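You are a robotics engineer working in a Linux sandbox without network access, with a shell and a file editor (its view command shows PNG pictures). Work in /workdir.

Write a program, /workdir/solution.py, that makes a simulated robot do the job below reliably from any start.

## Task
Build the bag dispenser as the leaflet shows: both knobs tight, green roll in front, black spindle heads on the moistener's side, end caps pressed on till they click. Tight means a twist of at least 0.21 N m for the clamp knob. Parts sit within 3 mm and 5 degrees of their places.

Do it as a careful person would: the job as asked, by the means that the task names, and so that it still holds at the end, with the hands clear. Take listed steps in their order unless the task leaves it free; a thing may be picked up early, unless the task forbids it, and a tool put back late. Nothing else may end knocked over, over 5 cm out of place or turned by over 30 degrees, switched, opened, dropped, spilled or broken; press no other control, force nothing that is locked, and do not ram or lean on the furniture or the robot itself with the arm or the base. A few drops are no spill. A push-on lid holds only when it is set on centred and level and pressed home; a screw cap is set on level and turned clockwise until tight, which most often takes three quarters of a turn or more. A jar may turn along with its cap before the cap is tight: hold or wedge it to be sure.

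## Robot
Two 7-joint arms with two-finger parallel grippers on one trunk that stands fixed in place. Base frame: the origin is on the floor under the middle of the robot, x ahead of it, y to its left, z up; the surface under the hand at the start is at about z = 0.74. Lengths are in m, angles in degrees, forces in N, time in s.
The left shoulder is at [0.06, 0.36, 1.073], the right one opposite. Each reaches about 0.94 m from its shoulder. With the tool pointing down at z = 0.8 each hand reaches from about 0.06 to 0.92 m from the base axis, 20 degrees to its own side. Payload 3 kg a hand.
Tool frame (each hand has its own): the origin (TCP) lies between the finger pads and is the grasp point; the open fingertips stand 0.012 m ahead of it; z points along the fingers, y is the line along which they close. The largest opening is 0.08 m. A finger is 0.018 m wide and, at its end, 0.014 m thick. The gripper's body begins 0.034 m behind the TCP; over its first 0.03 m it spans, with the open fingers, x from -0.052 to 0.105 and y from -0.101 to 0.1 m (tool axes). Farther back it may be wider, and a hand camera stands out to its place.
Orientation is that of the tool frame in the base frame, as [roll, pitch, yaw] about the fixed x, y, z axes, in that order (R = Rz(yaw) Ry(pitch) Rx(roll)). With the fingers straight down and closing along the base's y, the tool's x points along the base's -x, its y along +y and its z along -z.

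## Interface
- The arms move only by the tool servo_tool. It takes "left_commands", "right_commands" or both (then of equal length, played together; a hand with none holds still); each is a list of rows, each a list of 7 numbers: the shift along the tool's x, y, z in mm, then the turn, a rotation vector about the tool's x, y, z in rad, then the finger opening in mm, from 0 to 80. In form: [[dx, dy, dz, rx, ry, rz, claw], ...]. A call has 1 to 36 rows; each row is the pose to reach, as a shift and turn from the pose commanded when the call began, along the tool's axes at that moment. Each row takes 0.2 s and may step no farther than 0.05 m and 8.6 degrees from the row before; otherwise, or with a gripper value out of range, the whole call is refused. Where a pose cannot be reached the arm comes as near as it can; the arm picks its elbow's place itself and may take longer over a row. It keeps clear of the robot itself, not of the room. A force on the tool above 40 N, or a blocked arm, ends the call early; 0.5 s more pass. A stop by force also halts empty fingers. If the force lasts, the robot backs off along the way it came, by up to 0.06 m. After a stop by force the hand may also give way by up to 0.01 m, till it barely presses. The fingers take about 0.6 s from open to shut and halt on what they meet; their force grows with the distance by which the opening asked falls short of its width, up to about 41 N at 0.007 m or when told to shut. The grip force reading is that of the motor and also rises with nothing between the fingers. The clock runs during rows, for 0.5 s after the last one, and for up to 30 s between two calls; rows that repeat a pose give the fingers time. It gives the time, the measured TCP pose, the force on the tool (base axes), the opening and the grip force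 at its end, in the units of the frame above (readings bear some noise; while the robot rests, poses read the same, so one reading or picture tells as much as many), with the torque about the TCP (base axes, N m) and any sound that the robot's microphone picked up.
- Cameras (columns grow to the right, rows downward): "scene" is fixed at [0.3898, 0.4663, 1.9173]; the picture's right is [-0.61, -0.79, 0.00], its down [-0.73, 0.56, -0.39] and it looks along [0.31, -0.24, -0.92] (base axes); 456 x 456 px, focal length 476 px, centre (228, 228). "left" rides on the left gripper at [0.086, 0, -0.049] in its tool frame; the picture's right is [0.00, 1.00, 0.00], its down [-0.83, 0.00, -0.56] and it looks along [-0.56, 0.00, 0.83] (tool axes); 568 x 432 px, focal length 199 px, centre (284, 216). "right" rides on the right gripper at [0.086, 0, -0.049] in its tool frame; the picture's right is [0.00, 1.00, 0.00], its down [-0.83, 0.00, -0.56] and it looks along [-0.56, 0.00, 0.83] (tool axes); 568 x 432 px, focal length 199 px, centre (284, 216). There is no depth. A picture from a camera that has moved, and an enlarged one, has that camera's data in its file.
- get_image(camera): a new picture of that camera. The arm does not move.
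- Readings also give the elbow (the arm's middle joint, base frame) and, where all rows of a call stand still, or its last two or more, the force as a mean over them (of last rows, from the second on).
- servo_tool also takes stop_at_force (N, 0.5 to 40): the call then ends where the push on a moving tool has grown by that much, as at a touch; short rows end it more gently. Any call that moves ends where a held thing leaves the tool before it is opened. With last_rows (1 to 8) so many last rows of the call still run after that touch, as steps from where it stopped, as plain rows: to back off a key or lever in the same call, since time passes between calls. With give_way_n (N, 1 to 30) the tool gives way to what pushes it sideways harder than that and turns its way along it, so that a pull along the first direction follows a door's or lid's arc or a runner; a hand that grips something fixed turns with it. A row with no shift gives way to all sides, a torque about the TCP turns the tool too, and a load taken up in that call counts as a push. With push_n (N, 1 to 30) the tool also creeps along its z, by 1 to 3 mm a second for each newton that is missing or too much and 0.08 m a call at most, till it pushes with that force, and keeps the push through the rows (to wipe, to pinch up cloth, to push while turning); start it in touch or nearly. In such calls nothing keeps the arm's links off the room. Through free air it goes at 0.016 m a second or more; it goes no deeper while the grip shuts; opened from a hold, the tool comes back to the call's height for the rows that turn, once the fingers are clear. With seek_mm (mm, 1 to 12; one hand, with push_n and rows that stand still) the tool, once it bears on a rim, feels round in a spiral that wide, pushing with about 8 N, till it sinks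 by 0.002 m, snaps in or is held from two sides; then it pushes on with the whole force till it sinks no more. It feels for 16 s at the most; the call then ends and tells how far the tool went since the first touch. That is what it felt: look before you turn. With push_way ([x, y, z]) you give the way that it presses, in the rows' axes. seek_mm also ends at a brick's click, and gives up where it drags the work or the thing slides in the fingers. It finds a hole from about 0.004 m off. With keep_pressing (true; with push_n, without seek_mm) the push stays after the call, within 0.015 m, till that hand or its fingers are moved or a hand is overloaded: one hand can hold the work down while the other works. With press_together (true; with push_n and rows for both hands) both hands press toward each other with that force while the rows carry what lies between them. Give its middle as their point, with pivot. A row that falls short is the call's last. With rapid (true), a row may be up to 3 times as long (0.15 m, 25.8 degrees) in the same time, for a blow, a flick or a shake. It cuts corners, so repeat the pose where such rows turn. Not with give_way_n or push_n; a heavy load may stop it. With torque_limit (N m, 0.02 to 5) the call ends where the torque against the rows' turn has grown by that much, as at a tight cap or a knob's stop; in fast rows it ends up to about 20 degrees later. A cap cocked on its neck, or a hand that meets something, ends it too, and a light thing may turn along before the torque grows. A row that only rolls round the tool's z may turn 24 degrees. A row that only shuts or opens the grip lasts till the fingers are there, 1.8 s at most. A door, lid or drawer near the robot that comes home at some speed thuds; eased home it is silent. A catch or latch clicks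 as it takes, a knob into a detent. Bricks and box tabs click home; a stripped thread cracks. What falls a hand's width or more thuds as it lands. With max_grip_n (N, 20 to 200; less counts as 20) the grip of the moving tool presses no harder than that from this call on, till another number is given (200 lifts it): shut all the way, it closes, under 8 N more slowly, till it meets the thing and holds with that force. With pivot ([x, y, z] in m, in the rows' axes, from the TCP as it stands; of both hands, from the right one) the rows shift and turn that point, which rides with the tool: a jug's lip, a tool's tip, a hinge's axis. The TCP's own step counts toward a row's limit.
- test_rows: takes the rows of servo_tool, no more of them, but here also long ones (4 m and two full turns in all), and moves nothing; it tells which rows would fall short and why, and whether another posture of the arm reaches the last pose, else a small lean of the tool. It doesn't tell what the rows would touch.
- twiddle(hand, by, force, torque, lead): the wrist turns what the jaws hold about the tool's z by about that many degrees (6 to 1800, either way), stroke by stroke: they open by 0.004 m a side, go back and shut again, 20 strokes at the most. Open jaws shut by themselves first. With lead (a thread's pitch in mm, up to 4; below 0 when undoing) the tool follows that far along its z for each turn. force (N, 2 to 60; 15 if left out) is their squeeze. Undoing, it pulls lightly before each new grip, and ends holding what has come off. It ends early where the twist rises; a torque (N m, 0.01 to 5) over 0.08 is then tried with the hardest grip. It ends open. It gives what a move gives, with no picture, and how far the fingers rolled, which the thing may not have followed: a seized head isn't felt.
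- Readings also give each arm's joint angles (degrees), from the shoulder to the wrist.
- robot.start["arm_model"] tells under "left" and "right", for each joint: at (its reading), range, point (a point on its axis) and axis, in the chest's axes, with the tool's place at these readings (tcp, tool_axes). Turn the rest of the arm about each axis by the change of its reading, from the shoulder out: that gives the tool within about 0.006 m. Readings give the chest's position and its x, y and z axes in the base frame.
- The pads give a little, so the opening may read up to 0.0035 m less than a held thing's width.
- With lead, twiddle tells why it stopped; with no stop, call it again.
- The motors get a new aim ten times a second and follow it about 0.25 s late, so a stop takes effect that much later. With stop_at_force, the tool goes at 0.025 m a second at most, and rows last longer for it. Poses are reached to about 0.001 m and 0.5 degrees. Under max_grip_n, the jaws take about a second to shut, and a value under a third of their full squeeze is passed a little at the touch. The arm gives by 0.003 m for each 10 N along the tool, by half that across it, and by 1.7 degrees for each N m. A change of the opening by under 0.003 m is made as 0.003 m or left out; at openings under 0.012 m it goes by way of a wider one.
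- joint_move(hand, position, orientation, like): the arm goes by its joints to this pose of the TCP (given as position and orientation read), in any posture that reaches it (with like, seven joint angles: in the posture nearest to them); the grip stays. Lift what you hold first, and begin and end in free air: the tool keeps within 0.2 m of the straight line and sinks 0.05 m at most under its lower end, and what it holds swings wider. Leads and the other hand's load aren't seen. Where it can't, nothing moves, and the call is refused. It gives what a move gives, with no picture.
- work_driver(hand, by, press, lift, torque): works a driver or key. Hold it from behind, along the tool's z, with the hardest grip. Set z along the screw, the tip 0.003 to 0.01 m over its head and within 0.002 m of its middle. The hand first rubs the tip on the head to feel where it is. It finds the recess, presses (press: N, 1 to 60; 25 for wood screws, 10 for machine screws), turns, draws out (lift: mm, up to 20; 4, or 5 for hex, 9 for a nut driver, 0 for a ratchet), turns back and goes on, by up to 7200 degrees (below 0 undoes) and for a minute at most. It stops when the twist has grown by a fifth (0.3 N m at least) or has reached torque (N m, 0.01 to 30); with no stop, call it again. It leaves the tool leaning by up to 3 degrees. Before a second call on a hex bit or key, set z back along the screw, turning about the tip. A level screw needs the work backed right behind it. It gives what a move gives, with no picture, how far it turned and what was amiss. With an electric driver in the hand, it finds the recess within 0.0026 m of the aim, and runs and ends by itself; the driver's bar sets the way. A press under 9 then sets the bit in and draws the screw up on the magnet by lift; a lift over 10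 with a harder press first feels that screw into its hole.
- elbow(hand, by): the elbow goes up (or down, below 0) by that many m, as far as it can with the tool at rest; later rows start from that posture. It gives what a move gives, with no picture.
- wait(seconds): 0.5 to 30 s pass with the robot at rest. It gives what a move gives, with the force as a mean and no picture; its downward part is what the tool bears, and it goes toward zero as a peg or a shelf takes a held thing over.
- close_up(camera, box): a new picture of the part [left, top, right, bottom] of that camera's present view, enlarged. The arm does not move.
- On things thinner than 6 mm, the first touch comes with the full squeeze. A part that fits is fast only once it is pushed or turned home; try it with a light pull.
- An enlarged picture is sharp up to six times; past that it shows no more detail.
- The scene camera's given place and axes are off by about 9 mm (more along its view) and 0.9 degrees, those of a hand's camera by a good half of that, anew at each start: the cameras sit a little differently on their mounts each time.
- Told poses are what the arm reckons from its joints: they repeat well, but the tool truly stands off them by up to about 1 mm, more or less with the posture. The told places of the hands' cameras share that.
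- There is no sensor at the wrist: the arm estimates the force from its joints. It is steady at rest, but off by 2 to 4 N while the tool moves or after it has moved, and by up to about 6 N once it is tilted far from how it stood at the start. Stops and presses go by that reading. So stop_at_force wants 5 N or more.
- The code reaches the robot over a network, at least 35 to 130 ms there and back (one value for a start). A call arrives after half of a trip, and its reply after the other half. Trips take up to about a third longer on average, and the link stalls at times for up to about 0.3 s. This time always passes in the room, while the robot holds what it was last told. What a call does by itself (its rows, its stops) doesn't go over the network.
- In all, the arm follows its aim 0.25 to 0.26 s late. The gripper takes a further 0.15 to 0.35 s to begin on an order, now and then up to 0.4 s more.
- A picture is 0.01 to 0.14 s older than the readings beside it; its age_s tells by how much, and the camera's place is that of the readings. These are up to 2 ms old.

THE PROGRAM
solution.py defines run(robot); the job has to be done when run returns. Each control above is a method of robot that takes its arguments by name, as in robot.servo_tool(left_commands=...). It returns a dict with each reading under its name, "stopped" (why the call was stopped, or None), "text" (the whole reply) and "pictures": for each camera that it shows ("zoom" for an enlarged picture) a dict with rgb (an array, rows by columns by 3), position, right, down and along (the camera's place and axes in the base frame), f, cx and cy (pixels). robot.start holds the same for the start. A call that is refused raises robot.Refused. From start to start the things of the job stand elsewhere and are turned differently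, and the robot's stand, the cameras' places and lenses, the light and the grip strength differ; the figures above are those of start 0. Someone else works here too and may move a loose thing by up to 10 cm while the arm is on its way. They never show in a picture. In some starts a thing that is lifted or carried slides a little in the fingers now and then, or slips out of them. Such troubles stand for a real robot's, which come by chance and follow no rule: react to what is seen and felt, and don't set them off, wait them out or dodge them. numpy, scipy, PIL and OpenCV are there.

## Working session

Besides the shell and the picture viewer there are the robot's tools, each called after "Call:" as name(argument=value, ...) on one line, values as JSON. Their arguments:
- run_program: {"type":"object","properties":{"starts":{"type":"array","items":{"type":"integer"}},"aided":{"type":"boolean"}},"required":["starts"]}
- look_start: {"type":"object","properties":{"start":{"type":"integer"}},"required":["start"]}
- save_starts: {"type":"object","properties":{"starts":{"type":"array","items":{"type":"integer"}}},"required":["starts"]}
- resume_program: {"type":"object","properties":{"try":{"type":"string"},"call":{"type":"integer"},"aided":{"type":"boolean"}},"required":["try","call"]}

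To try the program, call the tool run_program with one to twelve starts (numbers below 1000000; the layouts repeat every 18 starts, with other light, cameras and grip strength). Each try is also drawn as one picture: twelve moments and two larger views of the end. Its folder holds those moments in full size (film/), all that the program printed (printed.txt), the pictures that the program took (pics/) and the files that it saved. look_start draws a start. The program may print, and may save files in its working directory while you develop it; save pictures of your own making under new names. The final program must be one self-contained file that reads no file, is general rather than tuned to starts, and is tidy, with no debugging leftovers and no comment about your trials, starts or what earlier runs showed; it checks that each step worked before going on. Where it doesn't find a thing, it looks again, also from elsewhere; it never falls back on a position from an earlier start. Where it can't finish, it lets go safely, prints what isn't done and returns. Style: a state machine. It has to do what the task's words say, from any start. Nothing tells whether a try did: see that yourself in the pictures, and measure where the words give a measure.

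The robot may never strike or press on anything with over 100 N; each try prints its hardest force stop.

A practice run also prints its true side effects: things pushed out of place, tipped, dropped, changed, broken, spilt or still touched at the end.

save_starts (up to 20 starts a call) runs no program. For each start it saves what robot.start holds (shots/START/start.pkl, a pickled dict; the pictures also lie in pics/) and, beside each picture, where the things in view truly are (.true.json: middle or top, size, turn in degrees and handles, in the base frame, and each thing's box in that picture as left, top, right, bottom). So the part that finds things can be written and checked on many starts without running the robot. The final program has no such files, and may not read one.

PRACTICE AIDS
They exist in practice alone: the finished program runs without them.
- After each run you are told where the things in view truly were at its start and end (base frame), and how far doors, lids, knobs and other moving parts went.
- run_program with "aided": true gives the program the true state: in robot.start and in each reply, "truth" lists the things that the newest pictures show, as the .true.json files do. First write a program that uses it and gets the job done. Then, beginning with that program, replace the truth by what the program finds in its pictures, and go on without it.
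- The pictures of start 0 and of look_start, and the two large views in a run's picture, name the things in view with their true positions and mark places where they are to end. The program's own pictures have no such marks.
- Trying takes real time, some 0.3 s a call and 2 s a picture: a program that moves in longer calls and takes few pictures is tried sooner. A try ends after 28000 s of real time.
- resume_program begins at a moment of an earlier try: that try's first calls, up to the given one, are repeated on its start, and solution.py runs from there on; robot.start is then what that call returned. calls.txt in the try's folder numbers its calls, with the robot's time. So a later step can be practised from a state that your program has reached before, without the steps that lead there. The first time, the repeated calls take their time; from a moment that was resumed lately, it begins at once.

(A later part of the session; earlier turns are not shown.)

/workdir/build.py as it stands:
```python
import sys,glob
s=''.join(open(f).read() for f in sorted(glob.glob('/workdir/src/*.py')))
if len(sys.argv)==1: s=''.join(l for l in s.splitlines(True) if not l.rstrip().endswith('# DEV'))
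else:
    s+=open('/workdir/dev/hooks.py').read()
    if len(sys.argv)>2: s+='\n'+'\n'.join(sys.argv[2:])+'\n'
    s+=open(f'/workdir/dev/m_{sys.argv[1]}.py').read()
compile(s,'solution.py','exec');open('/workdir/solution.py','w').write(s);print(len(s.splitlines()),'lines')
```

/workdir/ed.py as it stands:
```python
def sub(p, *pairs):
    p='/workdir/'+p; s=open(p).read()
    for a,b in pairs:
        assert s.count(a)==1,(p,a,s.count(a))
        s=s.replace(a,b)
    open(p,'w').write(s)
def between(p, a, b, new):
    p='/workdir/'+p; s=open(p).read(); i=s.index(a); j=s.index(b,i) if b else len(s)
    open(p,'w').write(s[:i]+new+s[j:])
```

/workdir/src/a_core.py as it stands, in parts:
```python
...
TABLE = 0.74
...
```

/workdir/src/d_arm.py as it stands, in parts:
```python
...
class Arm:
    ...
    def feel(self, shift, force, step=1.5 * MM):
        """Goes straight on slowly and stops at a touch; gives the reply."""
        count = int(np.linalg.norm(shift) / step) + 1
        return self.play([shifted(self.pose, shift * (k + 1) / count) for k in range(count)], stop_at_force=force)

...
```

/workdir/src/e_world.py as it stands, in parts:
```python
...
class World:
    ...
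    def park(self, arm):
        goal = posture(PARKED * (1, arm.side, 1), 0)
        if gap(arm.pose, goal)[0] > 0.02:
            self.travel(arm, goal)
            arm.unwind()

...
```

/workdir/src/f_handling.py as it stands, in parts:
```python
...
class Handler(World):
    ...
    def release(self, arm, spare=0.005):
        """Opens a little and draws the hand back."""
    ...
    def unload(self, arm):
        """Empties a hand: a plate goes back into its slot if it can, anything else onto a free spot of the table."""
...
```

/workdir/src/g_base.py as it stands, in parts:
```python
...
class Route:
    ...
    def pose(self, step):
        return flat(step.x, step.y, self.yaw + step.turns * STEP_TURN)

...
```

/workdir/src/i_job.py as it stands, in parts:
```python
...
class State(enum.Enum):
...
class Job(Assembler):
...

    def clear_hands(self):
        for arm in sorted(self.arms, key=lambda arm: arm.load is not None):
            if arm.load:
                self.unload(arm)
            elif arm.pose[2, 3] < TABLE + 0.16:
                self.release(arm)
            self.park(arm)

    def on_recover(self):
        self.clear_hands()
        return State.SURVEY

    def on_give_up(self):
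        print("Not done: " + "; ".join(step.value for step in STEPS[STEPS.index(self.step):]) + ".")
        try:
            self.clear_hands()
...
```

```bash
cd /workdir && cat src/c_vision.py; grep -l -i crack runs/0[456]*/run/log.txt 2>/dev/null | head; ls runs/065_start145
```

```text
# ---------------------------------------------------------------- things

class Kind:
    def __init__(self, name, shape, *rests, falls=()):
        """Rests are the usual ways to lie and falls those after a drop: axes, height over the table, and turns to be tried."""
        self.name, self.shape = name, shape
        self.rests, self.falls = ([(frame((0, 0, lift * MM - (shape.cloud @ axes[2]).min()), axes), yaws)
                                   for axes, lift, yaws in ways] for ways in (rests, falls))


def tipped(axis, yaws, *angles):
    return [(rot(axis, angle), 0, yaws) for angle in angles]


LEVEL = np.eye(3)
ALL_ROUND, HALF_ROUND, CLOCK, NO_TURN = range(0, 360, 6), range(0, 180, 10), range(0, 360, 30), (0,)
PLATE_FALLS = tipped(X, ALL_ROUND, 90, 72, 108, 50, 130)
BASE = Kind("base", draw_base(), (LEVEL, 0, ALL_ROUND))
CHEEK = Kind("cheek", draw_cheek(), (LEVEL, 0, ALL_ROUND), falls=tipped(Y, ALL_ROUND, -97.4, 128.7))
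KNOB = Kind("knob", draw_knob(), (LEVEL, 0, NO_TURN), falls=tipped(Y, CLOCK, 72.5, 90) + tipped(Y, NO_TURN, 180))
SPINDLE = Kind("spindle", draw_spindle(), (rot(Y, 2.3), 0, ALL_ROUND), (LEVEL, 14.3, ALL_ROUND), falls=tipped(Y, ALL_ROUND, 14, -12))
RED_ROLL = Kind("red roll", draw_roll("red"), (LEVEL, 0, HALF_ROUND), falls=tipped(Y, NO_TURN, 90))
GREEN_ROLL = Kind("green roll", draw_roll("green"), (LEVEL, 0, HALF_ROUND), falls=tipped(Y, NO_TURN, 90))
CAP = Kind("end cap", draw_cap(), (LEVEL, -0.4, CLOCK), falls=tipped(Y, NO_TURN, 90, -90))
TONGUE = Kind("tongue bar", draw_tongue(), (LEVEL, 0, HALF_ROUND), falls=PLATE_FALLS)
NOTICE = Kind("notice plate", draw_plate([(78, 75)], 5), (LEVEL, 0, HALF_ROUND), falls=PLATE_FALLS)
MOISTENER = Kind("moistener", draw_moistener(), (LEVEL, 0, NO_TURN), falls=tipped(Y, CLOCK, 90) + tipped(Y, NO_TURN, 180))
REST = Kind("spindle rest", draw_rest(False), (LEVEL, 0, HALF_ROUND[:9]), (LEVEL, 0, HALF_ROUND[9:]))
FULL_REST = Kind("spindle rest", draw_rest(True), (LEVEL, 0, ALL_ROUND))
BLOCK = Kind("plate block", draw_block(False), (LEVEL, 0, HALF_ROUND))
FULL_BLOCK = Kind("plate block", draw_block(True), (LEVEL, 0, ALL_ROUND))
LEAFLET = Kind("leaflet", draw_leaflet(), (rot(Y, 30), 0, range(-30, 31, 3)))


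class Part:
    def __init__(self, kind, pose):
        self.kind, self.shape, self.pose = kind, kind.shape, pose
        self.holder = None
        self.riders = []
        self.support = 0.0
        self.doubted = self.fast = False

    @property
    def middle(self):
        return apply(self.pose, self.shape.middle)

    def move_to(self, pose):
        """Takes along the parts that sit on this one."""
        for rider in self.riders:
            rider.pose = pose @ inv(self.pose) @ rider.pose
        self.pose = pose

    def hides(self, points, eye):
        back = inv(self.pose)
        return self.shape.hides(apply(back, points), apply(back, eye), -0.75 * MM)

    def overlaps(self, other):
        if {self.kind, other.kind} in ({REST, SPINDLE}, {BLOCK, NOTICE}, {BLOCK, TONGUE}):
            return False
        return (np.linalg.norm(self.middle - other.middle) < 0.008
                or clearance(self.shape, self.pose, other.shape, other.pose) < -2 * MM)

    def turned(self, axes):
        """The pose with other axes and the same middle."""
        return frame(self.middle - axes @ self.shape.middle, axes)

    def lying(self, rest, turn=0.0):
        """The pose in a rest on the table that is most like the present one, or turned from that."""
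        change = self.pose[:3, :3] @ rest[:3, :3].T
        pose = self.turned(rot(Z, heading(change[:2, 0] + (change[1, 1], -change[0, 1])) + turn) @ rest[:3, :3])
        return shifted(pose, (TABLE + rest[2, 3] - pose[2, 3]) * Z)


# ---------------------------------------------------------------- pictures

OPPONENT = np.array([[0.577, 0.577, 0.577], [1.06, -1.06, 0], [0.61, 0.61, -1.22]], np.float32)
PLAIN = {"grey", "black", "plain"}
SHEENS = {"wood": ("table", 0.7), "green": ("grey", 0.5), "black": ("grey", 0.6)}
CELL = 0.004
AREA = ((0.46, -0.56), (1.12, 0.76))


class View:
    """One picture of a hand camera, with the pose of the tool that took it."""

    def __init__(self, arm, picture):
        self.arm, self.tool, self.hand = arm, arm.pose, draw_hand(round(arm.opening / MM), False)
        self.focal, self.centre = picture["f"], np.array([picture["cx"], picture["cy"]]) - 0.5
        self.rgb = np.asarray(picture["rgb"])

    @property
    def camera(self):
        return self.tool @ self.arm.mount

    def shades(self):
        return cv2.GaussianBlur(self.rgb.astype(np.float32) @ OPPONENT.T, (0, 0), 0.7)

    @property
    def tones(self):
        return np.log(cv2.GaussianBlur(self.rgb.astype(np.float32), (0, 0), 0.5) + 3)

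    def masks(self):
        """Where each colour shows, judged against the table's own tone."""
        tones = self.tones - self.arm.table_tone
        red, yellow, light = tones[..., 0] - tones[..., 1], tones[..., 1] - tones[..., 2], tones.mean(2)
        green, blue = (red < -0.3) & (yellow > -0.05), (red < -0.3) & (yellow < -0.33)
        plain = (red + yellow < -0.14 - 0.4 * (light + 0.45).clip(-0.4, 0)) & ~green & ~blue
        return {"green": green, "blue": blue, "grey": plain & (light > -0.3), "black": plain & (light < -0.3), "plain": plain,
                "red": (red > 0.3) & (yellow < 0.35 * red + 0.05),
                "orange": (red > -0.02) & (red < 0.7) & (yellow > 0.5 - 0.5 * light),
                "wood": (red > -0.08) & (red < 0.45) & (yellow > 0.11) & (yellow < 0.5 - 0.5 * light),
                "yellow": (red > -0.25) & (red < 0.1) & (yellow > 0.3) & (light > -0.2),
                "table": (np.abs(red) < 0.1) & (np.abs(yellow) < 0.15)}

    def mask(self, colours):
        return np.any([self.masks[colour] for colour in colours], axis=0).astype(np.float32)

    def past_hand(self):
        """The pixels that look past the hand."""
        height, width = self.rgb.shape[:2]
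        pixels = np.stack(np.meshgrid(np.arange(2, width, 4), np.arange(2, height, 4)), axis=-1)
        far = apply(self.arm.mount, np.insert((pixels.reshape(-1, 2) - self.centre) / self.focal, 2, 1, axis=1))
        blocked = self.hand.hides(far, self.arm.mount[:3, 3], 3 * MM).reshape(pixels.shape[:2])
        return cv2.resize(blocked.astype(np.uint8), (width, height), interpolation=cv2.INTER_NEAREST) == 0

    def covered_by(self, things):
        """The pixels in which some things appear."""
        covered = np.zeros(self.rgb.shape[:2], np.uint8)
        for thing in things:
            for solid in thing.shape.solids:
                pixels, local, _ = self.project(apply(thing.pose, solid.cloud()))
                pixels = pixels[local[:, 2] != 1].clip(-5000, 5000).astype(np.int32)
                if len(pixels):
                    cv2.fillConvexPoly(covered, cv2.convexHull(pixels), 1)
        return cv2.dilate(covered, np.ones((5, 5), np.uint8)) > 0

    def project(self, points):
        """Pixels of points, the points in the camera's frame, and which of them lie within the picture."""
        local = apply(inv(self.camera), points)
        ahead = local[:, 2] > 0.02
        local[~ahead, 2] = 1
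        pixels = self.focal * local[:, :2] / local[:, 2:] + self.centre
        return pixels, local, ahead & ((pixels > 3) & (pixels < np.array(self.rgb.shape[1::-1]) - 4)).all(1)

    def shows(self, points, things):
        """The same, without the points that the hand or a thing hides."""
        pixels, local, seen = self.project(points)
        seen[seen] = ~self.hand.hides(apply(inv(self.tool), points[seen]), self.arm.mount[:3, 3], 1.5 * MM)
        for thing in things:
            seen[seen] = ~thing.hides(points[seen], self.camera[:3, 3])
        return pixels, local, seen


def sample(image, pixels):
    pixels = pixels.astype(np.float32)
    return cv2.remap(image, pixels[..., 0], pixels[..., 1], cv2.INTER_LINEAR, borderMode=cv2.BORDER_REPLICATE)


def pick(image, pixels):
    columns, rows = np.round(pixels).astype(int).T
    return image[rows, columns]


def table_tone(views):
    points = np.stack(np.meshgrid(np.arange(0.6, 0.9, 0.01), np.arange(-0.4, 0.5, 0.01), [TABLE]), -1).reshape(-1, 3)
    found = []
    for view in views:
        pixels, _, seen = view.shows(points, [])
        found.append(pick(view.tones, pixels[seen]))
    return np.median(np.vstack(found), axis=0)


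# ---------------------------------------------------------------- measuring by edges

ON_TABLE = np.array([0.01, 0.01, 0, 0, 0, 0.15])
IN_HAND = np.array([0.003, 0.002, 0.003, 0.015, 0.1, 0.015])
AS_SEEN = np.array([0.002, 0.002, 0.001, 0.004, 0.004, 0.015])
ASTRAY = np.array([0.002, 0.002, 0.003, 0.01, 0.01, 0.015])
ANY_WAY = np.array([0.004, 0.004, 0.004, 0.06, 0.06, 0.06])
TUMBLED = np.array([0.01, 0.01, 0.008, 0.15, 0.15, 0.15])
MOUNT_PLAY = np.array([0.005, 0.005, 0.005, 0.01, 0.01, 0.01])
ROUGH, FINE = (6, 5, 4, 3, 2, 1.5), (2.5, 2, 1.4, 1, 0.7, 0.5)
WIDE = (12, 9) + ROUGH


def nearest_edges(view, pixels, normals, spread, paint, outline):
    """Offset and strength of the likeliest edge along each normal; an outline should have its paint inside."""
    reach = int(min(40, 2.5 * spread.max())) + 1
    steps = np.arange(-reach - 2, reach + 3)
    along = pixels[:, None] + steps[:, None] * normals[:, None]
    sideways = (normals[:, ::-1] * (-1.5, 1.5))[:, None]
    profile = sum(sample(view.shades, along + k * sideways) for k in (-1, 0, 1)) / 3
    slope = np.linalg.norm(profile[:, 2:] - profile[:, :-2], axis=2)
    before, middle, after = slope[:, :-2], slope[:, 1:-1], slope[:, 2:]
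    strength = (middle >= before) * (middle > after) * (middle > 3.5) * middle ** 2 / (middle ** 2 + 60)
    inside = sample(paint, along)
    strength[outline] *= 0.35 + 0.65 * (inside[:, :-4] - inside[:, 4:]).clip(0)[outline]
    best = (strength * np.exp(-0.5 * (steps[2:-2] / spread[:, None]) ** 2)).argmax(1)
    a, b, c, strength = (values[np.arange(len(best)), best] for values in (before, middle, after, strength))
    return steps[2:-2][best] + 0.5 * (a - c) / np.minimum(a - 2 * b + c, -1e-6), strength


def edge_readings(view, part, things, spread):
    """A part's visible edge points, the pixels per metre by which they move, and where the picture has them."""
    points, tangents, outward = part.shape.seen_from(apply(inv(part.pose), view.camera[:3, 3]))
    points = apply(part.pose, points)
    pixels, local, seen = view.shows(points, things)
    if seen.sum() < 4:
        return None
    into_camera = view.camera[:3, :3].T @ part.pose[:3, :3]
    local, outward = local[seen], outward[seen] @ into_camera.T
    plane = np.cross(local, tangents[seen] @ into_camera.T)
    plane *= np.where((plane * outward).sum(1) < 0, -1, 1)[:, None] / (np.hypot(*plane[:, :2].T)[:, None] + 1e-12)
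    scale = view.focal / local[:, 2]
    spread = np.maximum(spread * MM * scale, 1.0)
    paint = view.mask(part.shape.colours)
    offsets, strength = nearest_edges(view, pixels[seen], plane[:, :2], spread, paint, outward.any(1))
    return points[seen], plane * scale[:, None] @ view.camera[:3, :3].T, offsets, strength, spread


def leverage(handle, points, gradients):
    """How the offsets change with a small twist in the frame of handle."""
    gradients = gradients @ handle[:3, :3]
    return np.c_[gradients, np.cross(apply(inv(handle), points), gradients)]


def fit(parts, views, things, spreads=FINE, play=ON_TABLE, arms=()):
    """Moves the parts, and the camera mounts of the arms given, until drawn and pictured edges agree."""
    members = [(k, member) for k, part in enumerate(parts) for member in (part, *part.riders)]
    things = list(dict.fromkeys([member for _, member in members] + list(things)))
    plays = np.concatenate([IN_HAND if part.holder else play for part in parts] + [MOUNT_PLAY] * len(arms))
    moved, owners, hits = np.zeros(len(plays)), np.zeros(0), np.zeros(0)
    for spread in spreads:
        handles = [part.holder.pose if part.holder else frame(part.middle) for part in parts]
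        blocks = []
        for view, (number, (k, member)) in itertools.product(views, enumerate(members)):
            readings = edge_readings(view, member, things, spread)
            if readings:
                rows = np.zeros((len(readings[0]), len(parts) + len(arms), 6))
                rows[:, k] = leverage(handles[k], *readings[:2])
                if view.arm in arms:
                    rows[:, len(parts) + arms.index(view.arm)] = -leverage(view.camera, *readings[:2])
                blocks.append((rows.reshape(len(rows), -1) * plays, *readings[2:], np.full(len(rows), number)))
        if not blocks:
            break
        rows, offsets, strength, widths, owners = map(np.concatenate, zip(*blocks))
        step = np.zeros(len(plays))
        for _ in range(6):
            misses = 2 * (offsets - rows @ step) / widths
            weights = 0.4 * strength / (1 + misses ** 2) ** 2 / np.maximum(widths, 1.4) ** 2
            step = np.linalg.solve((rows.T * weights) @ rows + np.eye(len(step)), rows.T @ (weights * offsets) - moved)
        moved += step
        hits = (np.abs(misses) < 1.6) * np.minimum(strength / 0.3, 1)
        twists = [twist(values) for values in (step * plays).reshape(-1, 6)]
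        for part, handle, change in zip(parts, handles, twists):
            part.move_to(handle @ change @ inv(handle) @ part.pose)
        for arm, change in zip(arms, twists[len(parts):]):
            arm.mount = arm.mount @ change
    for number, (_, member) in enumerate(members):
        own = owners == number
        member.support = hits[own].sum() / (own.sum() + 10) * painted(member, views, things)
    for part in parts:
        part.support = max(member.support for member in (part, *part.riders))


def fit_best(part, poses, views, things, spreads, play):
    """Fits a part from each of some poses, and leaves it where the pictures support it best."""
    trials = []
    for pose in poses:
        part.move_to(pose)
        fit([part], views, things, spreads, play)
        trials.append((part.support, part.pose))
    part.support, pose = max(trials, key=lambda trial: trial[0])
    part.move_to(pose)
    if len(trials) > 1: log('   trials', part.kind.name, np.array([t[0] for t in trials]))  # DEV


def painted(part, views, things):
    """The share of a part's visible body that has the right colour.

    Of a plate only the top counts, as its sides mirror the table. What shines has another colour, which counts in part.
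    """
    shape, others, found = part.shape, [thing for thing in things if thing is not part], []
    for solid, view in itertools.product(shape.solids, views):
        if solid.colour:
            points = solid.top(part.pose[2, :3]) if solid.colour == "plain" else solid.cloud()
            points = 0.7 * points + 0.3 * points.mean(0)
            pixels, _, seen = view.shows(apply(part.pose, points), others)
            rays = apply(inv(part.pose), view.camera[:3, 3]) - points
            for cover in shape.solids:
                if cover is not solid and (cover.colour != solid.colour or cover.colour == "plain"):
                    seen &= ~cover.cuts(points, rays, -0.2 * MM)
            alike = solid.colour in PLAIN and len(PLAIN & set(shape.colours)) > 1
            sheen, share = SHEENS.get(solid.colour, (solid.colour, 0))
            found.extend(np.maximum(pick(view.masks["plain" if alike else solid.colour], pixels[seen]), share * pick(view.masks[sheen], pixels[seen])))
    return np.mean(found) if found else 0.0


# ---------------------------------------------------------------- finding by colour

TableTop = collections.namedtuple("TableTop", "front right left")


def footprints(things):
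    """For each cell of the table, the distance to the nearest of the things."""
    free = np.ones(np.ceil(np.diff(AREA, axis=0)[0] / CELL).astype(int) + (60, 0), np.uint8)
    for thing in things:
        for solid in thing.shape.solids:
            cells = np.round((apply(thing.pose, solid.cloud())[:, :2] - AREA[0]) / CELL).astype(np.int32)
            cv2.fillConvexPoly(free, cv2.convexHull(cells[:, ::-1].copy()), 0)
    return cv2.distanceTransform(free, cv2.DIST_L2, 5) * CELL


class Overview:
    """Several views thrown onto level planes over the table, where things are looked for by their colours.

    Once things are known, it does not count where one of them, or the floor, shows in the colour looked for.
    """

    def __init__(self, views, top=None, known=()):
        self.views, self.known = views, known
        self.grid = np.stack(np.meshgrid(*(np.arange(a, b, CELL) for a, b in zip(*AREA)), indexing="ij"), axis=-1)
        self.evidence, self.fresh = functools.cache(self.evidence), functools.cache(self.fresh)
        self.top = top or self.table_top()

    def fresh(self, view, colour):
        colours = PLAIN if colour in PLAIN else {colour}
        return view.masks[colour] & ~view.covered_by([thing for thing in self.known if colours & set(thing.shape.colours)])

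    def evidence(self, colour, level):
        """For each cell at a level, the share of the views in which it has a colour."""
        points = np.insert(self.grid.reshape(-1, 2), 2, TABLE + level * CELL, axis=1)
        votes, looks = np.zeros((2, len(points)), np.float32)
        for view in self.views:
            pixels, local, seen = view.project(points)
            weights = pick(view.past_hand, pixels[seen]) * 0.09 / (local[seen] ** 2).sum(1)
            if self.known and colour in PLAIN:
                eye = view.camera[:3, 3]
                weights *= self.over_table(eye + (points[seen] - eye) * (eye[2] - TABLE) / (eye[2] - points[0, 2]), 0.005)
            votes[seen] += weights * pick(self.fresh(view, colour), pixels[seen])
            looks[seen] += weights
        return (votes / (looks + 0.1)).reshape(self.grid.shape[:2])

    def over_table(self, points, inset):
        x, y = points[..., 0], points[..., 1]
        return (x > self.top.front + inset) & (y > self.top.right + inset) & (y < self.top.left - inset)

    def table_top(self):
        xs, ys = self.grid[:, 0, 0], self.grid[0, :, 1]
        cover = self.evidence("table", 0)[:, np.abs(ys) < 0.3].mean(1)
        front = xs[np.argmax(cover > 0.6 * cover.max())]
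        sides = ys[self.evidence("table", 0)[xs > front].mean(0) > 0.3]
        return TableTop(front, sides.min(), sides.max())

    def stencils(self, shape, rest):
        """Slices through a shape: each asks for its colour inside, and for none of it just outside."""
        span = int(np.linalg.norm(apply(rest, shape.cloud)[:, :2], axis=1).max() / CELL) + 5
        cells = np.mgrid[-span:span + 1, -span:span + 1].reshape(2, -1).T * CELL
        for colour in shape.colours:
            heights = np.concatenate([apply(rest, solid.cloud())[:, 2] for solid in shape.solids if solid.colour == colour])
            levels = [0.68] if colour == "plain" else [0.04, 0.45, 0.85] if np.ptp(heights) > 0.025 else [0.5]
            beside = np.inf
            for height in heights.min() + np.ptp(heights) * np.array(levels):
                away = shape.distance(apply(inv(rest), np.insert(cells, 2, height, axis=1)), colour)
                beside = np.minimum(beside, away)
                inside, outside = away < 1.5 * MM, (beside > 3 * MM) & (beside < 12 * MM)
                stencil = (inside / inside.sum() - 0.6 * outside / outside.sum()) / len(levels) / len(shape.colours)
                yield self.evidence(colour, round(height / CELL)), stencil.reshape(2 * span + 1, -1).astype(np.float32)

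    def peaks(self, shape, rest, yaws, count, allowed):
        stencils = list(self.stencils(shape, rest))
        size = len(stencils[0][1])
        best, best_yaw = np.zeros((2, *self.grid.shape[:2]), np.float32)
        for yaw in yaws:
            turn = cv2.getRotationMatrix2D((size // 2, size // 2), yaw, 1)
            score = sum(cv2.filter2D(evidence, -1, cv2.warpAffine(stencil, turn, (size, size)), borderType=cv2.BORDER_REPLICATE)
                        for evidence, stencil in stencils)
            best_yaw[score > best], best = yaw, np.maximum(best, score)
        best[~allowed] = 0
        for _ in range(count):
            cell = np.unravel_index(best.argmax(), best.shape)
            if best[cell] > 0.1:
                yield best[cell], flat(*self.grid[cell], best_yaw[cell]) @ rest
            best[np.linalg.norm(self.grid - self.grid[cell], axis=2) < max(0.025, min(0.05, shape.radius / 2))] = 0

    def bears(self, part, things):
        """Whether a part is over the table and rests on something."""
        height = apply(part.pose, part.shape.cloud)[:, 2].min() - TABLE
        gaps = [clearance(part.shape, part.pose, thing.shape, thing.pose) for thing in things]
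        return self.over_table(part.middle, 0.0) and -0.005 < min([height] + gaps) < 0.004

    def find(self, kind, count, things, hints=(), lift=None):
        """The likeliest parts of a kind that stand clear of the things already known.

        With a lift, they may have fallen in any way, onto something of about that height. Hints are poses to try too.
        """
        allowed = self.over_table(self.grid - (0.1, 0), 0.2) if kind is LEAFLET else self.over_table(self.grid, 0.0)
        if not lift:
            allowed &= footprints([thing for thing in things if lift is None or thing.kind not in (BASE, REST)])[:len(allowed)] > 0
        rests = kind.rests if lift is None else [(shifted(rest, lift * Z), yaws) for rest, yaws in kind.rests + kind.falls]
        peaks = [peak for rest, yaws in rests for peak in self.peaks(kind.shape, rest, yaws, count + 4, allowed)]
        peaks = sorted(peaks, key=lambda peak: -peak[0])[:4 * count + 6]
        if kind in (BASE, FULL_BLOCK):
            peaks += [(0.9 * score, pose @ drawn(0, 0, 0, 180)) for score, pose in peaks]
        guesses = [(score, Part(kind, pose)) for score, pose in peaks + [(peaks[0][0] if peaks else 1, hint) for hint in hints]]
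        for _, guess in guesses:
            fit([guess], self.views, things, ROUGH, ON_TABLE if lift is None else TUMBLED)
        if globals().get('SHOW'): print(kind.name[-5:], [(round(float(s), 2), round(float(g.support), 2)) for s, g in sorted(guesses, key=lambda o: -o[0] * o[1].support)[:count + 1]], end=' ')  # DEV
        found = []
        for _, guess in sorted(guesses, key=lambda option: -option[0] * option[1].support):
            if (guess.support > 0.15 and (lift is None or self.bears(guess, things))
                    and not any(guess.overlaps(thing) for thing in things + found)):
                found.append(guess)
        return found[:count]
calls.txt
film
film.png
log.txt
pics
printed.txt
s
solution.py
v
```

```bash
cd /workdir && PYTHONPATH=.:$PYTHONPATH python3 - <<'EOF'
from ed import sub
sub('src/i_job.py',
('''    def clear_hands(self):
        for arm in sorted(self.arms, key=lambda arm: arm.load is not None):
            if arm.load:
                self.unload(arm)
            elif arm.pose[2, 3] < TABLE + 0.16:
                self.release(arm)
            self.park(arm)

    def on_recover(self):
        self.clear_hands()
        return State.SURVEY
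''','''    def empty_first(self):
        return sorted(self.arms, key=lambda arm: arm.load is not None)

    def clear(self, arm):
        if arm.load:
            self.unload(arm)
        elif arm.pose[2, 3] < TABLE + 0.16:
            self.release(arm)
        self.park(arm)

    def set_down_anyhow(self, arm):
        """Lowers the load onto whatever is under it, and lets go."""
        arm.feel((TABLE - arm.pose[2, 3]) * Z, 7)
        self.release(arm)
        self.park(arm)

    def on_recover(self):
        for arm in self.empty_first():
            self.clear(arm)
        return State.SURVEY
'''),
('''        try:
            self.clear_hands()
        except Trouble as trouble:
            print(f"The hands could not be cleared: {trouble}.")
        return State.END
''','''        for arm in self.empty_first():
            for way in (self.clear, self.set_down_anyhow):
                try:
                    way(arm)
                    break
                except Exception as trouble:
                    print(f"While trying to clear the {arm.name} hand: {trouble}.")
                    if not arm.load:
                        break
        return State.END
'''))
EOF
grep -n "clear_hands" -r src dev | head; python3 build.py full
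```

```text
2471 lines
```

```bash
cd /workdir && PYTHONPATH=.:$PYTHONPATH python3 - <<'EOF'
from ed import sub
sub('src/i_job.py',
('''        """Lowers the load onto whatever is under it, and lets go."""
        arm.feel((TABLE - arm.pose[2, 3]) * Z, 7)
        self.release(arm)
        self.park(arm)
''','''        """Lowers a load for which no place was found onto whatever is under it, and lets go."""
        if arm.load:
            arm.feel((TABLE - arm.pose[2, 3]) * Z, 7)
            self.release(arm)
            self.park(arm)
'''),
('''        for arm in self.empty_first():
            for way in (self.clear, self.set_down_anyhow):
                try:
                    way(arm)
                    break
                except Exception as trouble:
                    print(f"While trying to clear the {arm.name} hand: {trouble}.")
                    if not arm.load:
                        break
''','''        for arm, way in itertools.product(self.empty_first(), (self.clear, self.set_down_anyhow)):
            try:
                way(arm)
            except Exception as trouble:
                print(f"While trying to clear the {arm.name} hand: {trouble}.")
'''))
EOF
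python3 build.py full; df -h /workdir | tail -1; du -sh runs
```

```text
2468 lines
/dev/vda        252G   17G   66G  20% /
15G	runs
```

Call:
run_program(starts=[148,149,150,151,152,153])

```text
start 148: the program ran to its end; ended at 1602 s after 763 calls; force stops 0; side effects: none; picture: runs/066_start148/film.png
truly, at the start (base frame, m): dispenser base middle [0.757, 0.093, 0.754], turned 148.0 degrees; dispenser cheek middle [0.856, -0.126, 0.782], turned -91.0 degrees; dispenser cheek middle [0.884, 0.327, 0.782], turned 93.0 degrees; green produce roll middle [0.623, 0.413, 0.765], turned -149.0 degrees; roll spindle middle [0.621, -0.308, 0.766], turned -164.0 degrees; red produce roll middle [0.721, 0.38, 0.765], turned -178.0 degrees; roll spindle middle [0.679, -0.293, 0.766], turned -164.0 degrees; tongue bar middle [0.834, 0.51, 0.771], turned -126.0 degrees; notice plate middle [0.88, 0.477, 0.785], turned -126.0 degrees; finger moistener middle [0.769, -0.212, 0.756], turned -155.0 degrees; clamp knob middle [0.591, -0.127, 0.755], turned -67.0 degrees; clamp knob middle [0.73, -0.124, 0.755], turned -134.0 degrees; end cap middle [0.661, 0.525, 0.751], turned 169.0 degrees; end cap middle [0.714, 0.504, 0.751], turned 179.0 degrees; spindle rest middle [0.647, -0.289, 0.754], turned -76.0 degrees; plate block middle [0.857, 0.493, 0.75], turned -126.0 degrees
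truly, at the end (base frame, m): dispenser base middle [0.65, 0.118, 0.754], turned -91.0 degrees; dispenser cheek middle [0.648, 0.027, 0.79], turned -92.0 degrees; dispenser cheek middle [0.652, 0.209, 0.79], turned 88.0 degrees; green produce roll middle [0.614, 0.118, 0.792], turned 179.0 degrees; roll spindle middle [0.614, 0.115, 0.795], turned 179.0 degrees; red produce roll middle [0.686, 0.116, 0.792], turned -2.0 degrees; roll spindle middle [0.686, 0.113, 0.795], turned 179.0 degrees; tongue bar middle [0.578, 0.121, 0.828], turned -91.0 degrees; notice plate middle [0.722, 0.115, 0.842], turned -91.0 degrees; finger moistener middle [0.586, 0.002, 0.764], turned -154.0 degrees; clamp knob middle [0.648, 0.003, 0.768], turned -88.0 degrees; clamp knob middle [0.652, 0.233, 0.768], turned 176.0 degrees; end cap middle [0.687, 0.192, 0.795], turned 179.0 degrees; end cap middle [0.615, 0.194, 0.795], turned 0.0 degrees; bread bag roll middle [0.674, -0.637, 0.762], turned 0.0 degrees; snack bag roll middle [0.674, -0.712, 0.762], turned 0.0 degrees
The dispenser is built.

start 149: the program ran to its end; ended at 1671 s after 790 calls; force stops 0; side effects: none; picture: runs/066_start149/film.png
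truly, at the start (base frame, m): dispenser base middle [0.751, -0.103, 0.754], turned -1.0 degrees; dispenser cheek middle [0.827, -0.276, 0.782], turned -87.0 degrees; dispenser cheek middle [0.917, 0.119, 0.782], turned 66.0 degrees; green produce roll middle [0.616, 0.212, 0.765], turned -167.0 degrees; roll spindle middle [0.64, -0.443, 0.766], turned -179.0 degrees; red produce roll middle [0.7, 0.262, 0.765], turned 180.0 degrees; roll spindle middle [0.7, -0.444, 0.766], turned -179.0 degrees; tongue bar middle [0.826, 0.373, 0.771], turned -83.0 degrees; notice plate middle [0.881, 0.38, 0.785], turned -83.0 degrees; finger moistener middle [0.839, -0.388, 0.756], turned 65.0 degrees; clamp knob middle [0.623, -0.264, 0.755], turned 82.0 degrees; clamp knob middle [0.7, -0.23, 0.755], turned -100.0 degrees; end cap middle [0.604, 0.357, 0.751], turned 166.0 degrees; end cap middle [0.764, 0.413, 0.751], turned -170.0 degrees; spindle rest middle [0.671, -0.432, 0.754], turned -92.0 degrees
truly, at the end (base frame, m): dispenser base middle [0.644, -0.036, 0.754], turned -91.0 degrees; dispenser cheek middle [0.642, -0.127, 0.79], turned -93.0 degrees; dispenser cheek middle [0.646, 0.055, 0.79], turned 87.0 degrees; green produce roll middle [0.608, -0.034, 0.792], turned 179.0 degrees; roll spindle middle [0.68, -0.04, 0.795], turned 179.0 degrees; red produce roll middle [0.68, -0.035, 0.792], turned -2.0 degrees; roll spindle middle [0.608, -0.037, 0.795], turned 179.0 degrees; tongue bar middle [0.572, -0.033, 0.828], turned -91.0 degrees; notice plate middle [0.716, -0.039, 0.842], turned -91.0 degrees; finger moistener middle [0.579, -0.15, 0.764], turned 93.0 degrees; clamp knob middle [0.647, 0.079, 0.768], turned 3.0 degrees; clamp knob middle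 [0.641, -0.151, 0.768], turned -104.0 degrees; end cap middle [0.681, 0.039, 0.795], turned 179.0 degrees; end cap middle [0.609, 0.042, 0.795], turned 178.0 degrees; spindle rest middle [0.671, -0.432, 0.754], turned -92.0 degrees; bread bag roll middle [0.674, -0.787, 0.762], turned 0.0 degrees
While trying to press the end caps on: the end cap has slipped in the fingers.
The dispenser is built.

start 150: the program ran to its end; ended at 2918 s after 1236 calls; force stops 1, the hardest at 40 N; side effects: none; picture: runs/066_start150/film.png
truly, at the start (base frame, m): dispenser base middle [0.697, 0.053, 0.754], turned -121.0 degrees; dispenser cheek middle [0.867, -0.202, 0.782], turned -114.0 degrees; dispenser cheek middle [0.951, 0.232, 0.782], turned -87.0 degrees; green produce roll middle [0.637, 0.306, 0.765], turned -168.0 degrees; roll spindle middle [0.623, -0.385, 0.766], turned 172.0 degrees; red produce roll middle [0.724, 0.293, 0.765], turned 180.0 degrees; roll spindle middle [0.682, -0.396, 0.766], turned 172.0 degrees; tongue bar middle [0.829, 0.416, 0.771], turned -115.0 degrees; notice plate middle [0.879, 0.392, 0.785], turned -115.0 degrees; finger moistener middle [0.852, -0.39, 0.756], turned -60.0 degrees; clamp knob middle [0.72, -0.153, 0.755], turned -61.0 degrees; clamp knob middle [0.644, -0.214, 0.755], turned -81.0 degrees; end cap middle [0.621, 0.427, 0.751], turned -178.0 degrees; end cap middle [0.687, 0.439, 0.751], turned -147.0 degrees; spindle rest middle [0.655, -0.379, 0.754], turned -101.0 degrees; plate block middle [0.854, 0.404, 0.75], turned -115.0 degrees
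truly, at the end (base frame, m): dispenser base middle [0.671, 0.055, 0.754], turned -92.0 degrees; dispenser cheek middle [0.668, -0.036, 0.79], turned -93.0 degrees; dispenser cheek middle [0.673, 0.146, 0.79], turned 87.0 degrees; green produce roll middle [0.634, 0.054, 0.792], turned -1.0 degrees; roll spindle middle [0.706, 0.051, 0.795], turned -1.0 degrees; red produce roll middle [0.706, 0.052, 0.792], turned -1.0 degrees; roll spindle middle [0.635, 0.054, 0.795], turned -1.0 degrees; tongue bar middle [0.829, 0.416, 0.771], turned -115.0 degrees; notice plate middle [0.879, 0.392, 0.785], turned -115.0 degrees; finger moistener middle [0.852, -0.39, 0.756], turned -60.0 degrees; clamp knob middle [0.668, -0.06, 0.768], turned -65.0 degrees; clamp knob middle [0.674, 0.17, 0.768], turned -133.0 degrees; end cap middle [0.708, 0.13, 0.795], turned 0.0 degrees; end cap middle [0.627, 0.246, 0.751], turned -2.0 degrees; spindle rest middle [0.655, -0.379, 0.754], turned -101.0 degrees; bread bag roll middle [0.674, -0.737, 0.762], turned 0.0 degrees
While trying to set the cheeks on the base: the cheek is not where it was thought to be.
While trying to set the cheeks on the base: the cheek is not where it was thought to be.
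While trying to set the cheeks on the base: the cheek is not where it was thought to be.
While trying to set the cheeks on the base: the cheek is not where it was thought to be.
While trying to set the cheeks on the base: the cheek is not where it was thought to be.
While trying to screw both knobs tight: a knob cannot be turned.
While trying to screw both knobs tight: a knob cannot be turned.
While trying to screw both knobs tight: a knob cannot be turned.
While trying to press the end caps on: the end cap sits awry in the fingers.
While trying to press the end caps on: the end cap sits awry in the fingers.
While trying to press the end caps on: the end cap sits awry in the fingers.
While trying to press the end caps on: the end cap sits awry in the fingers.
While trying to press the end caps on: the end cap has slipped in the fingers.
solution.py:2289: UserWarning: Gimbal lock detected. Setting third angle to zero since it is not possible to uniquely determine all angles.
  report(self)  # DEV
While trying to press the end caps on: the end cap sits awry in the fingers.
While trying to press the end caps on: the end cap has slipped in the fingers.
While trying to press the end caps on: the end cap sits awry in the fingers.
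Not done: press the end caps on; set the notice plate and the tongue bar in their notches; put the moistener in its ring; check the finished dispenser.

start 151: the program ran to its end; ended at 1418 s after 669 calls; force stops 0; side effects: none; picture: runs/066_start151/film.png
truly, at the start (base frame, m): dispenser base middle [0.731, 0.119, 0.754], turned -99.0 degrees; dispenser cheek middle [0.877, -0.107, 0.782], turned 89.0 degrees; dispenser cheek middle [0.967, 0.295, 0.782], turned -22.0 degrees; green produce roll middle [0.636, 0.418, 0.765], turned 166.0 degrees; roll spindle middle [0.653, -0.325, 0.766], turned -169.0 degrees; red produce roll middle [0.717, 0.428, 0.765], turned 179.0 degrees; roll spindle middle [0.712, -0.316, 0.766], turned -169.0 degrees; tongue bar middle [0.837, 0.518, 0.771], turned -118.0 degrees; notice plate middle [0.886, 0.491, 0.785], turned -118.0 degrees; finger moistener middle [0.819, -0.279, 0.756], turned 111.0 degrees; clamp knob middle [0.636, -0.134, 0.755], turned -101.0 degrees; clamp knob middle [0.723, -0.137, 0.755], turned -73.0 degrees; end cap middle [0.722, 0.574, 0.751], turned 158.0 degrees; end cap middle [0.595, 0.508, 0.751], turned 159.0 degrees; spindle rest middle [0.681, -0.308, 0.754], turned -82.0 degrees; plate block middle [0.862, 0.504, 0.75], turned -118.0 degrees
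truly, at the end (base frame, m): dispenser base middle [0.705, 0.121, 0.754], turned -89.0 degrees; dispenser cheek middle [0.704, 0.212, 0.79], turned 90.0 degrees; dispenser cheek middle [0.707, 0.03, 0.79], turned -90.0 degrees; green produce roll middle [0.67, 0.121, 0.792], turned 1.0 degrees; roll spindle middle [0.67, 0.118, 0.795], turned -178.0 degrees; red produce roll middle [0.741, 0.121, 0.792], turned -179.0 degrees; roll spindle middle [0.741, 0.117, 0.795], turned -179.0 degrees; tongue bar middle [0.633, 0.122, 0.828], turned -89.0 degrees; notice plate middle [0.778, 0.121, 0.842], turned -88.0 degrees; finger moistener middle [0.645, 0.003, 0.764], turned 127.0 degrees; clamp knob middle [0.703, 0.236, 0.768], turned -103.0 degrees; clamp knob middle [0.707, 0.006, 0.768], turned -75.0 degrees; end cap middle [0.668, 0.197, 0.795], turned 3.0 degrees; end cap middle [0.739, 0.196, 0.795], turned -179.0 degrees; bread bag roll middle [0.674, -0.637, 0.762], turned 0.0 degrees; snack bag roll middle [0.674, -0.712, 0.762], turned 0.0 degrees
The dispenser is built.

start 152: the program ran to its end; ended at 1788 s after 855 calls; force stops 1, the hardest at 41 N; side effects: none; picture: runs/066_start152/film.png
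truly, at the start (base frame, m): dispenser base middle [0.781, 0.031, 0.754], turned 161.0 degrees; dispenser cheek middle [0.842, -0.168, 0.782], turned -93.0 degrees; dispenser cheek middle [0.957, 0.261, 0.782], turned 62.0 degrees; green produce roll middle [0.622, 0.36, 0.765], turned 153.0 degrees; roll spindle middle [0.65, -0.358, 0.766], turned -174.0 degrees; red produce roll middle [0.742, 0.249, 0.765], turned 180.0 degrees; roll spindle middle [0.71, -0.354, 0.766], turned -174.0 degrees; tongue bar middle [0.897, 0.455, 0.771], turned -76.0 degrees; notice plate middle [0.951, 0.469, 0.785], turned -76.0 degrees; finger moistener middle [0.807, -0.332, 0.756], turned 44.0 degrees; clamp knob middle [0.609, -0.183, 0.755], turned -84.0 degrees; clamp knob middle [0.684, -0.194, 0.755], turned -71.0 degrees; end cap middle [0.717, 0.53, 0.751], turned 157.0 degrees; end cap middle [0.82, 0.492, 0.751], turned 149.0 degrees; spindle rest middle [0.679, -0.344, 0.754], turned -86.0 degrees
truly, at the end (base frame, m): dispenser base middle [0.654, 0.003, 0.754], turned -92.0 degrees; dispenser cheek middle [0.652, -0.088, 0.79], turned -93.0 degrees; dispenser cheek middle [0.658, 0.095, 0.79], turned 88.0 degrees; green produce roll middle [0.619, 0.006, 0.792], turned -1.0 degrees; roll spindle middle [0.619, 0.003, 0.795], turned -1.0 degrees; red produce roll middle [0.691, 0.002, 0.792], turned -1.0 degrees; roll spindle middle [0.691, -0.001, 0.795], turned -1.0 degrees; tongue bar middle [0.583, 0.006, 0.828], turned -91.0 degrees; notice plate middle [0.727, 0.001, 0.842], turned -91.0 degrees; finger moistener middle [0.59, -0.11, 0.764], turned 57.0 degrees; clamp knob middle [0.651, -0.112, 0.768], turned -88.0 degrees; clamp knob middle [0.658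, 0.118, 0.768], turned -132.0 degrees; end cap middle [0.693, 0.078, 0.795], turned 178.0 degrees; end cap middle [0.621, 0.082, 0.795], turned 178.0 degrees; bread bag roll middle [0.674, -0.687, 0.762], turned 0.0 degrees; spindle rest middle [0.679, -0.344, 0.754], turned -86.0 degrees
While trying to turn the base toward the robot: the base is not where it was thought to be.
The dispenser is built.

start 153: the program ran to its end; ended at 2047 s after 915 calls; force stops 1, the hardest at 40 N; side effects: none; picture: runs/066_start153/film.png
truly, at the start (base frame, m): dispenser base middle [0.792, 0.141, 0.754], turned 142.0 degrees; dispenser cheek middle [0.91, -0.177, 0.782], turned 3.0 degrees; dispenser cheek middle [0.894, 0.367, 0.782], turned 83.0 degrees; green produce roll middle [0.621, 0.4, 0.765], turned 149.0 degrees; roll spindle middle [0.668, -0.221, 0.766], turned -166.0 degrees; red produce roll middle [0.734, 0.428, 0.765], turned 155.0 degrees; roll spindle middle [0.727, -0.209, 0.766], turned -166.0 degrees; tongue bar middle [0.885, 0.55, 0.771], turned -117.0 degrees; notice plate middle [0.935, 0.524, 0.785], turned -117.0 degrees; finger moistener middle [0.802, -0.09, 0.756], turned 35.0 degrees; clamp knob middle [0.595, -0.087, 0.755], turned 54.0 degrees; clamp knob middle [0.659, -0.071, 0.755], turned -90.0 degrees; end cap middle [0.744, 0.528, 0.751], turned 155.0 degrees; end cap middle [0.678, 0.591, 0.751], turned 144.0 degrees; spindle rest middle [0.695, -0.203, 0.754], turned -78.0 degrees
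truly, at the end (base frame, m): dispenser base middle [0.655, 0.102, 0.754], turned -90.0 degrees; dispenser cheek middle [0.655, 0.011, 0.79], turned -91.0 degrees; dispenser cheek middle [0.655, 0.193, 0.79], turned 90.0 degrees; green produce roll middle [0.619, 0.101, 0.792], turned -180.0 degrees; roll spindle middle [0.619, 0.101, 0.795], turned 180.0 degrees; red produce roll middle [0.691, 0.102, 0.792], turned 0.0 degrees; roll spindle middle [0.691, 0.099, 0.795], turned 180.0 degrees; tongue bar middle [0.885, 0.55, 0.771], turned -117.0 degrees; notice plate middle [0.935, 0.524, 0.785], turned -117.0 degrees; finger moistener middle [0.802, -0.09, 0.756], turned 35.0 degrees; clamp knob middle [0.655, 0.217, 0.768], turned 47.0 degrees; clamp knob middle [0.654, -0.013, 0.768], turned -109.0 degrees; end cap middle [0.691, 0.178, 0.795], turned 0.0 degrees; end cap middle [0.601, -0.101, 0.751], turned 68.0 degrees; bread bag roll middle [0.674, -0.587, 0.762], turned 0.0 degrees; snack bag roll middle [0.674, -0.662, 0.762], turned 0.0 degrees
While trying to turn the base toward the robot: the base is not where it was thought to be.
While trying to press the end caps on: the end cap is not where it was thought to be.
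While trying to press the end caps on: there is no place to which a hand can bring the end cap.
While trying to press the end caps on: the end cap sits awry in the fingers.
While trying to clear the hands: the end cap sits awry in the fingers.
While trying to press the end caps on: the right hand did not get there: out of reach.
While trying to press the end caps on: the right hand did not get there: out of reach.
While trying to press the end caps on: the right hand did not get there: out of reach.
While trying to press the end caps on: the right hand did not get there: out of reach.
While trying to press the end caps on: the right hand did not get there: out of reach.
Not done: press the end caps on; set the notice plate and the tongue bar in their notches; put the moistener in its ring; check the finished dispenser.
```

```bash
cd /workdir; cat lg.sh; wc -l runs/066_start150/log.txt; grep -n -E "STATE|TROUBLE|SLIP" runs/066_start150/log.txt | cut -c1-170
```

```text
#!/bin/bash
# lg.sh RUN_start from to [extra grep -v]
grep -v "SNAP\|stock\|mount \|trials\|servo_tool {} .*None\|${4:-zzzz}" runs/$1/log.txt | awk -v a=${2:-0} -v b=${3:-99999} '{c=substr($1,2)+0; if(c>=a&&c<=b)print}' | sed 's/  */ /g; s/stopped in row/row/; s/the force on the tool changed by as much as was asked.*/touch/; s/\[ /[/g' | cut -c1-${W:-170}
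870 runs/066_start150/log.txt
1:[0 0s v0] STATE SURVEY
22:[19 40s v8] STATE BASE
31:[35 85s v12] STATE BASE
33:[35 85s v12] STATE CHEEKS
36:[38 95s v13] TROUBLE CHEEKS the cheek is not where it was thought to be
38:[38 95s v13] STATE RECOVER
40:[41 104s v13] STATE SURVEY
68:[71 194s v27] STATE BASE
70:[71 194s v27] STATE CHEEKS
74:[79 214s v28] TROUBLE CHEEKS the cheek is not where it was thought to be
76:[79 214s v28] STATE RECOVER
78:[85 231s v28] STATE SURVEY
105:[116 323s v42] STATE BASE
107:[116 323s v42] STATE CHEEKS
111:[124 339s v43] TROUBLE CHEEKS the cheek is not where it was thought to be
113:[124 339s v43] STATE RECOVER
115:[127 348s v43] STATE SURVEY
139:[151 414s v54] STATE BASE
141:[151 414s v54] STATE CHEEKS
145:[158 426s v55] TROUBLE CHEEKS the cheek is not where it was thought to be
147:[158 426s v55] STATE RECOVER
149:[161 436s v55] STATE SURVEY
176:[192 531s v69] STATE BASE
178:[192 531s v69] STATE CHEEKS
182:[199 543s v70] TROUBLE CHEEKS the cheek is not where it was thought to be
184:[199 543s v70] STATE RECOVER
186:[202 554s v70] STATE SURVEY
214:[232 647s v84] STATE BASE
216:[232 647s v84] STATE CHEEKS
248:[317 782s v106] STATE KNOBS
314:[536 1434s v166] TROUBLE KNOBS a knob cannot be turned
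316:[536 1434s v166] STATE RECOVER
318:[539 1442s v166] STATE SURVEY
340:[556 1476s v174] STATE BASE
342:[556 1476s v174] STATE CHEEKS
344:[556 1476s v174] STATE KNOBS
354:[578 1550s v182] TROUBLE KNOBS a knob cannot be turned
356:[578 1550s v182] STATE RECOVER
358:[581 1558s v182] STATE SURVEY
385:[611 1649s v196] STATE BASE
387:[611 1649s v196] STATE CHEEKS
389:[611 1649s v196] STATE KNOBS
395:[623 1670s v200] TROUBLE KNOBS a knob cannot be turned
397:[623 1670s v200] STATE RECOVER
399:[629 1688s v200] STATE SURVEY
425:[652 1758s v211] STATE BASE
427:[652 1758s v211] STATE CHEEKS
429:[652 1758s v211] STATE KNOBS
441:[677 1820s v221] STATE ROLLS
474:[795 1985s v247] STATE CAPS
483:[811 2016s v251] TROUBLE CAPS the end cap sits awry in the fingers
485:[811 2016s v251] STATE RECOVER
492:[825 2042s v253] STATE SURVEY
516:[848 2108s v264] STATE BASE
518:[848 2108s v264] STATE CHEEKS
520:[848 2108s v264] STATE KNOBS
522:[848 2108s v264] STATE ROLLS
524:[848 2108s v264] STATE CAPS
533:[863 2134s v268] TROUBLE CAPS the end cap sits awry in the fingers
535:[863 2134s v268] STATE RECOVER
542:[877 2159s v270] STATE SURVEY
566:[900 2218s v281] STATE BASE
568:[900 2218s v281] STATE CHEEKS
570:[900 2218s v281] STATE KNOBS
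572:[900 2218s v281] STATE ROLLS
574:[900 2218s v281] STATE CAPS
583:[915 2245s v285] TROUBLE CAPS the end cap sits awry in the fingers
585:[915 2245s v285] STATE RECOVER
592:[929 2270s v287] STATE SURVEY
614:[946 2304s v295] STATE BASE
616:[946 2304s v295] STATE CHEEKS
618:[946 2304s v295] STATE KNOBS
620:[946 2304s v295] STATE ROLLS
622:[946 2304s v295] STATE CAPS
654:[1010 2411s v313] TROUBLE CAPS the end cap sits awry in the fingers
656:[1010 2411s v313] STATE RECOVER
663:[1024 2435s v315] STATE SURVEY
688:[1047 2496s v326] STATE BASE
690:[1047 2496s v326] STATE CHEEKS
692:[1047 2496s v326] STATE KNOBS
694:[1047 2496s v326] STATE ROLLS
696:[1047 2496s v326] STATE CAPS
705:[1062 2524s v330]    SLIP end cap stopped in row 3 (left hand): the held thing left the tool; the commanded pose is now the measured one 0.0 [677.  449.5 813.9] [  0.
706:[1062 2524s v330] TROUBLE CAPS the end cap has slipped in the fingers
708:[1062 2524s v330] STATE RECOVER
710:[1068 2540s v330] STATE SURVEY
736:[1091 2600s v341] STATE BASE
738:[1091 2600s v341] STATE CHEEKS
740:[1091 2600s v341] STATE KNOBS
742:[1091 2600s v341] STATE ROLLS
744:[1091 2600s v341] STATE CAPS
763:[1121 2652s v349] TROUBLE CAPS the end cap sits awry in the fingers
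765:[1121 2652s v349] STATE RECOVER
772:[1135 2677s v351] STATE SURVEY
796:[1158 2742s v362] STATE BASE
798:[1158 2742s v362] STATE CHEEKS
800:[1158 2742s v362] STATE KNOBS
802:[1158 2742s v362] STATE ROLLS
804:[1158 2742s v362] STATE CAPS
813:[1173 2771s v366]    SLIP end cap stopped in row 4 (left hand): the held thing left the tool; the commanded pose is now the measured one 0.0 [701.  423.6 816. ] [  0.
814:[1173 2771s v366] TROUBLE CAPS the end cap has slipped in the fingers
816:[1173 2771s v366] STATE RECOVER
818:[1179 2788s v366] STATE SURVEY
844:[1202 2855s v377] STATE BASE
846:[1202 2855s v377] STATE CHEEKS
848:[1202 2855s v377] STATE KNOBS
850:[1202 2855s v377] STATE ROLLS
852:[1202 2855s v377] STATE CAPS
862:[1220 2890s v383] TROUBLE CAPS the end cap sits awry in the fingers
864:[1220 2890s v383] STATE GIVE_UP
```

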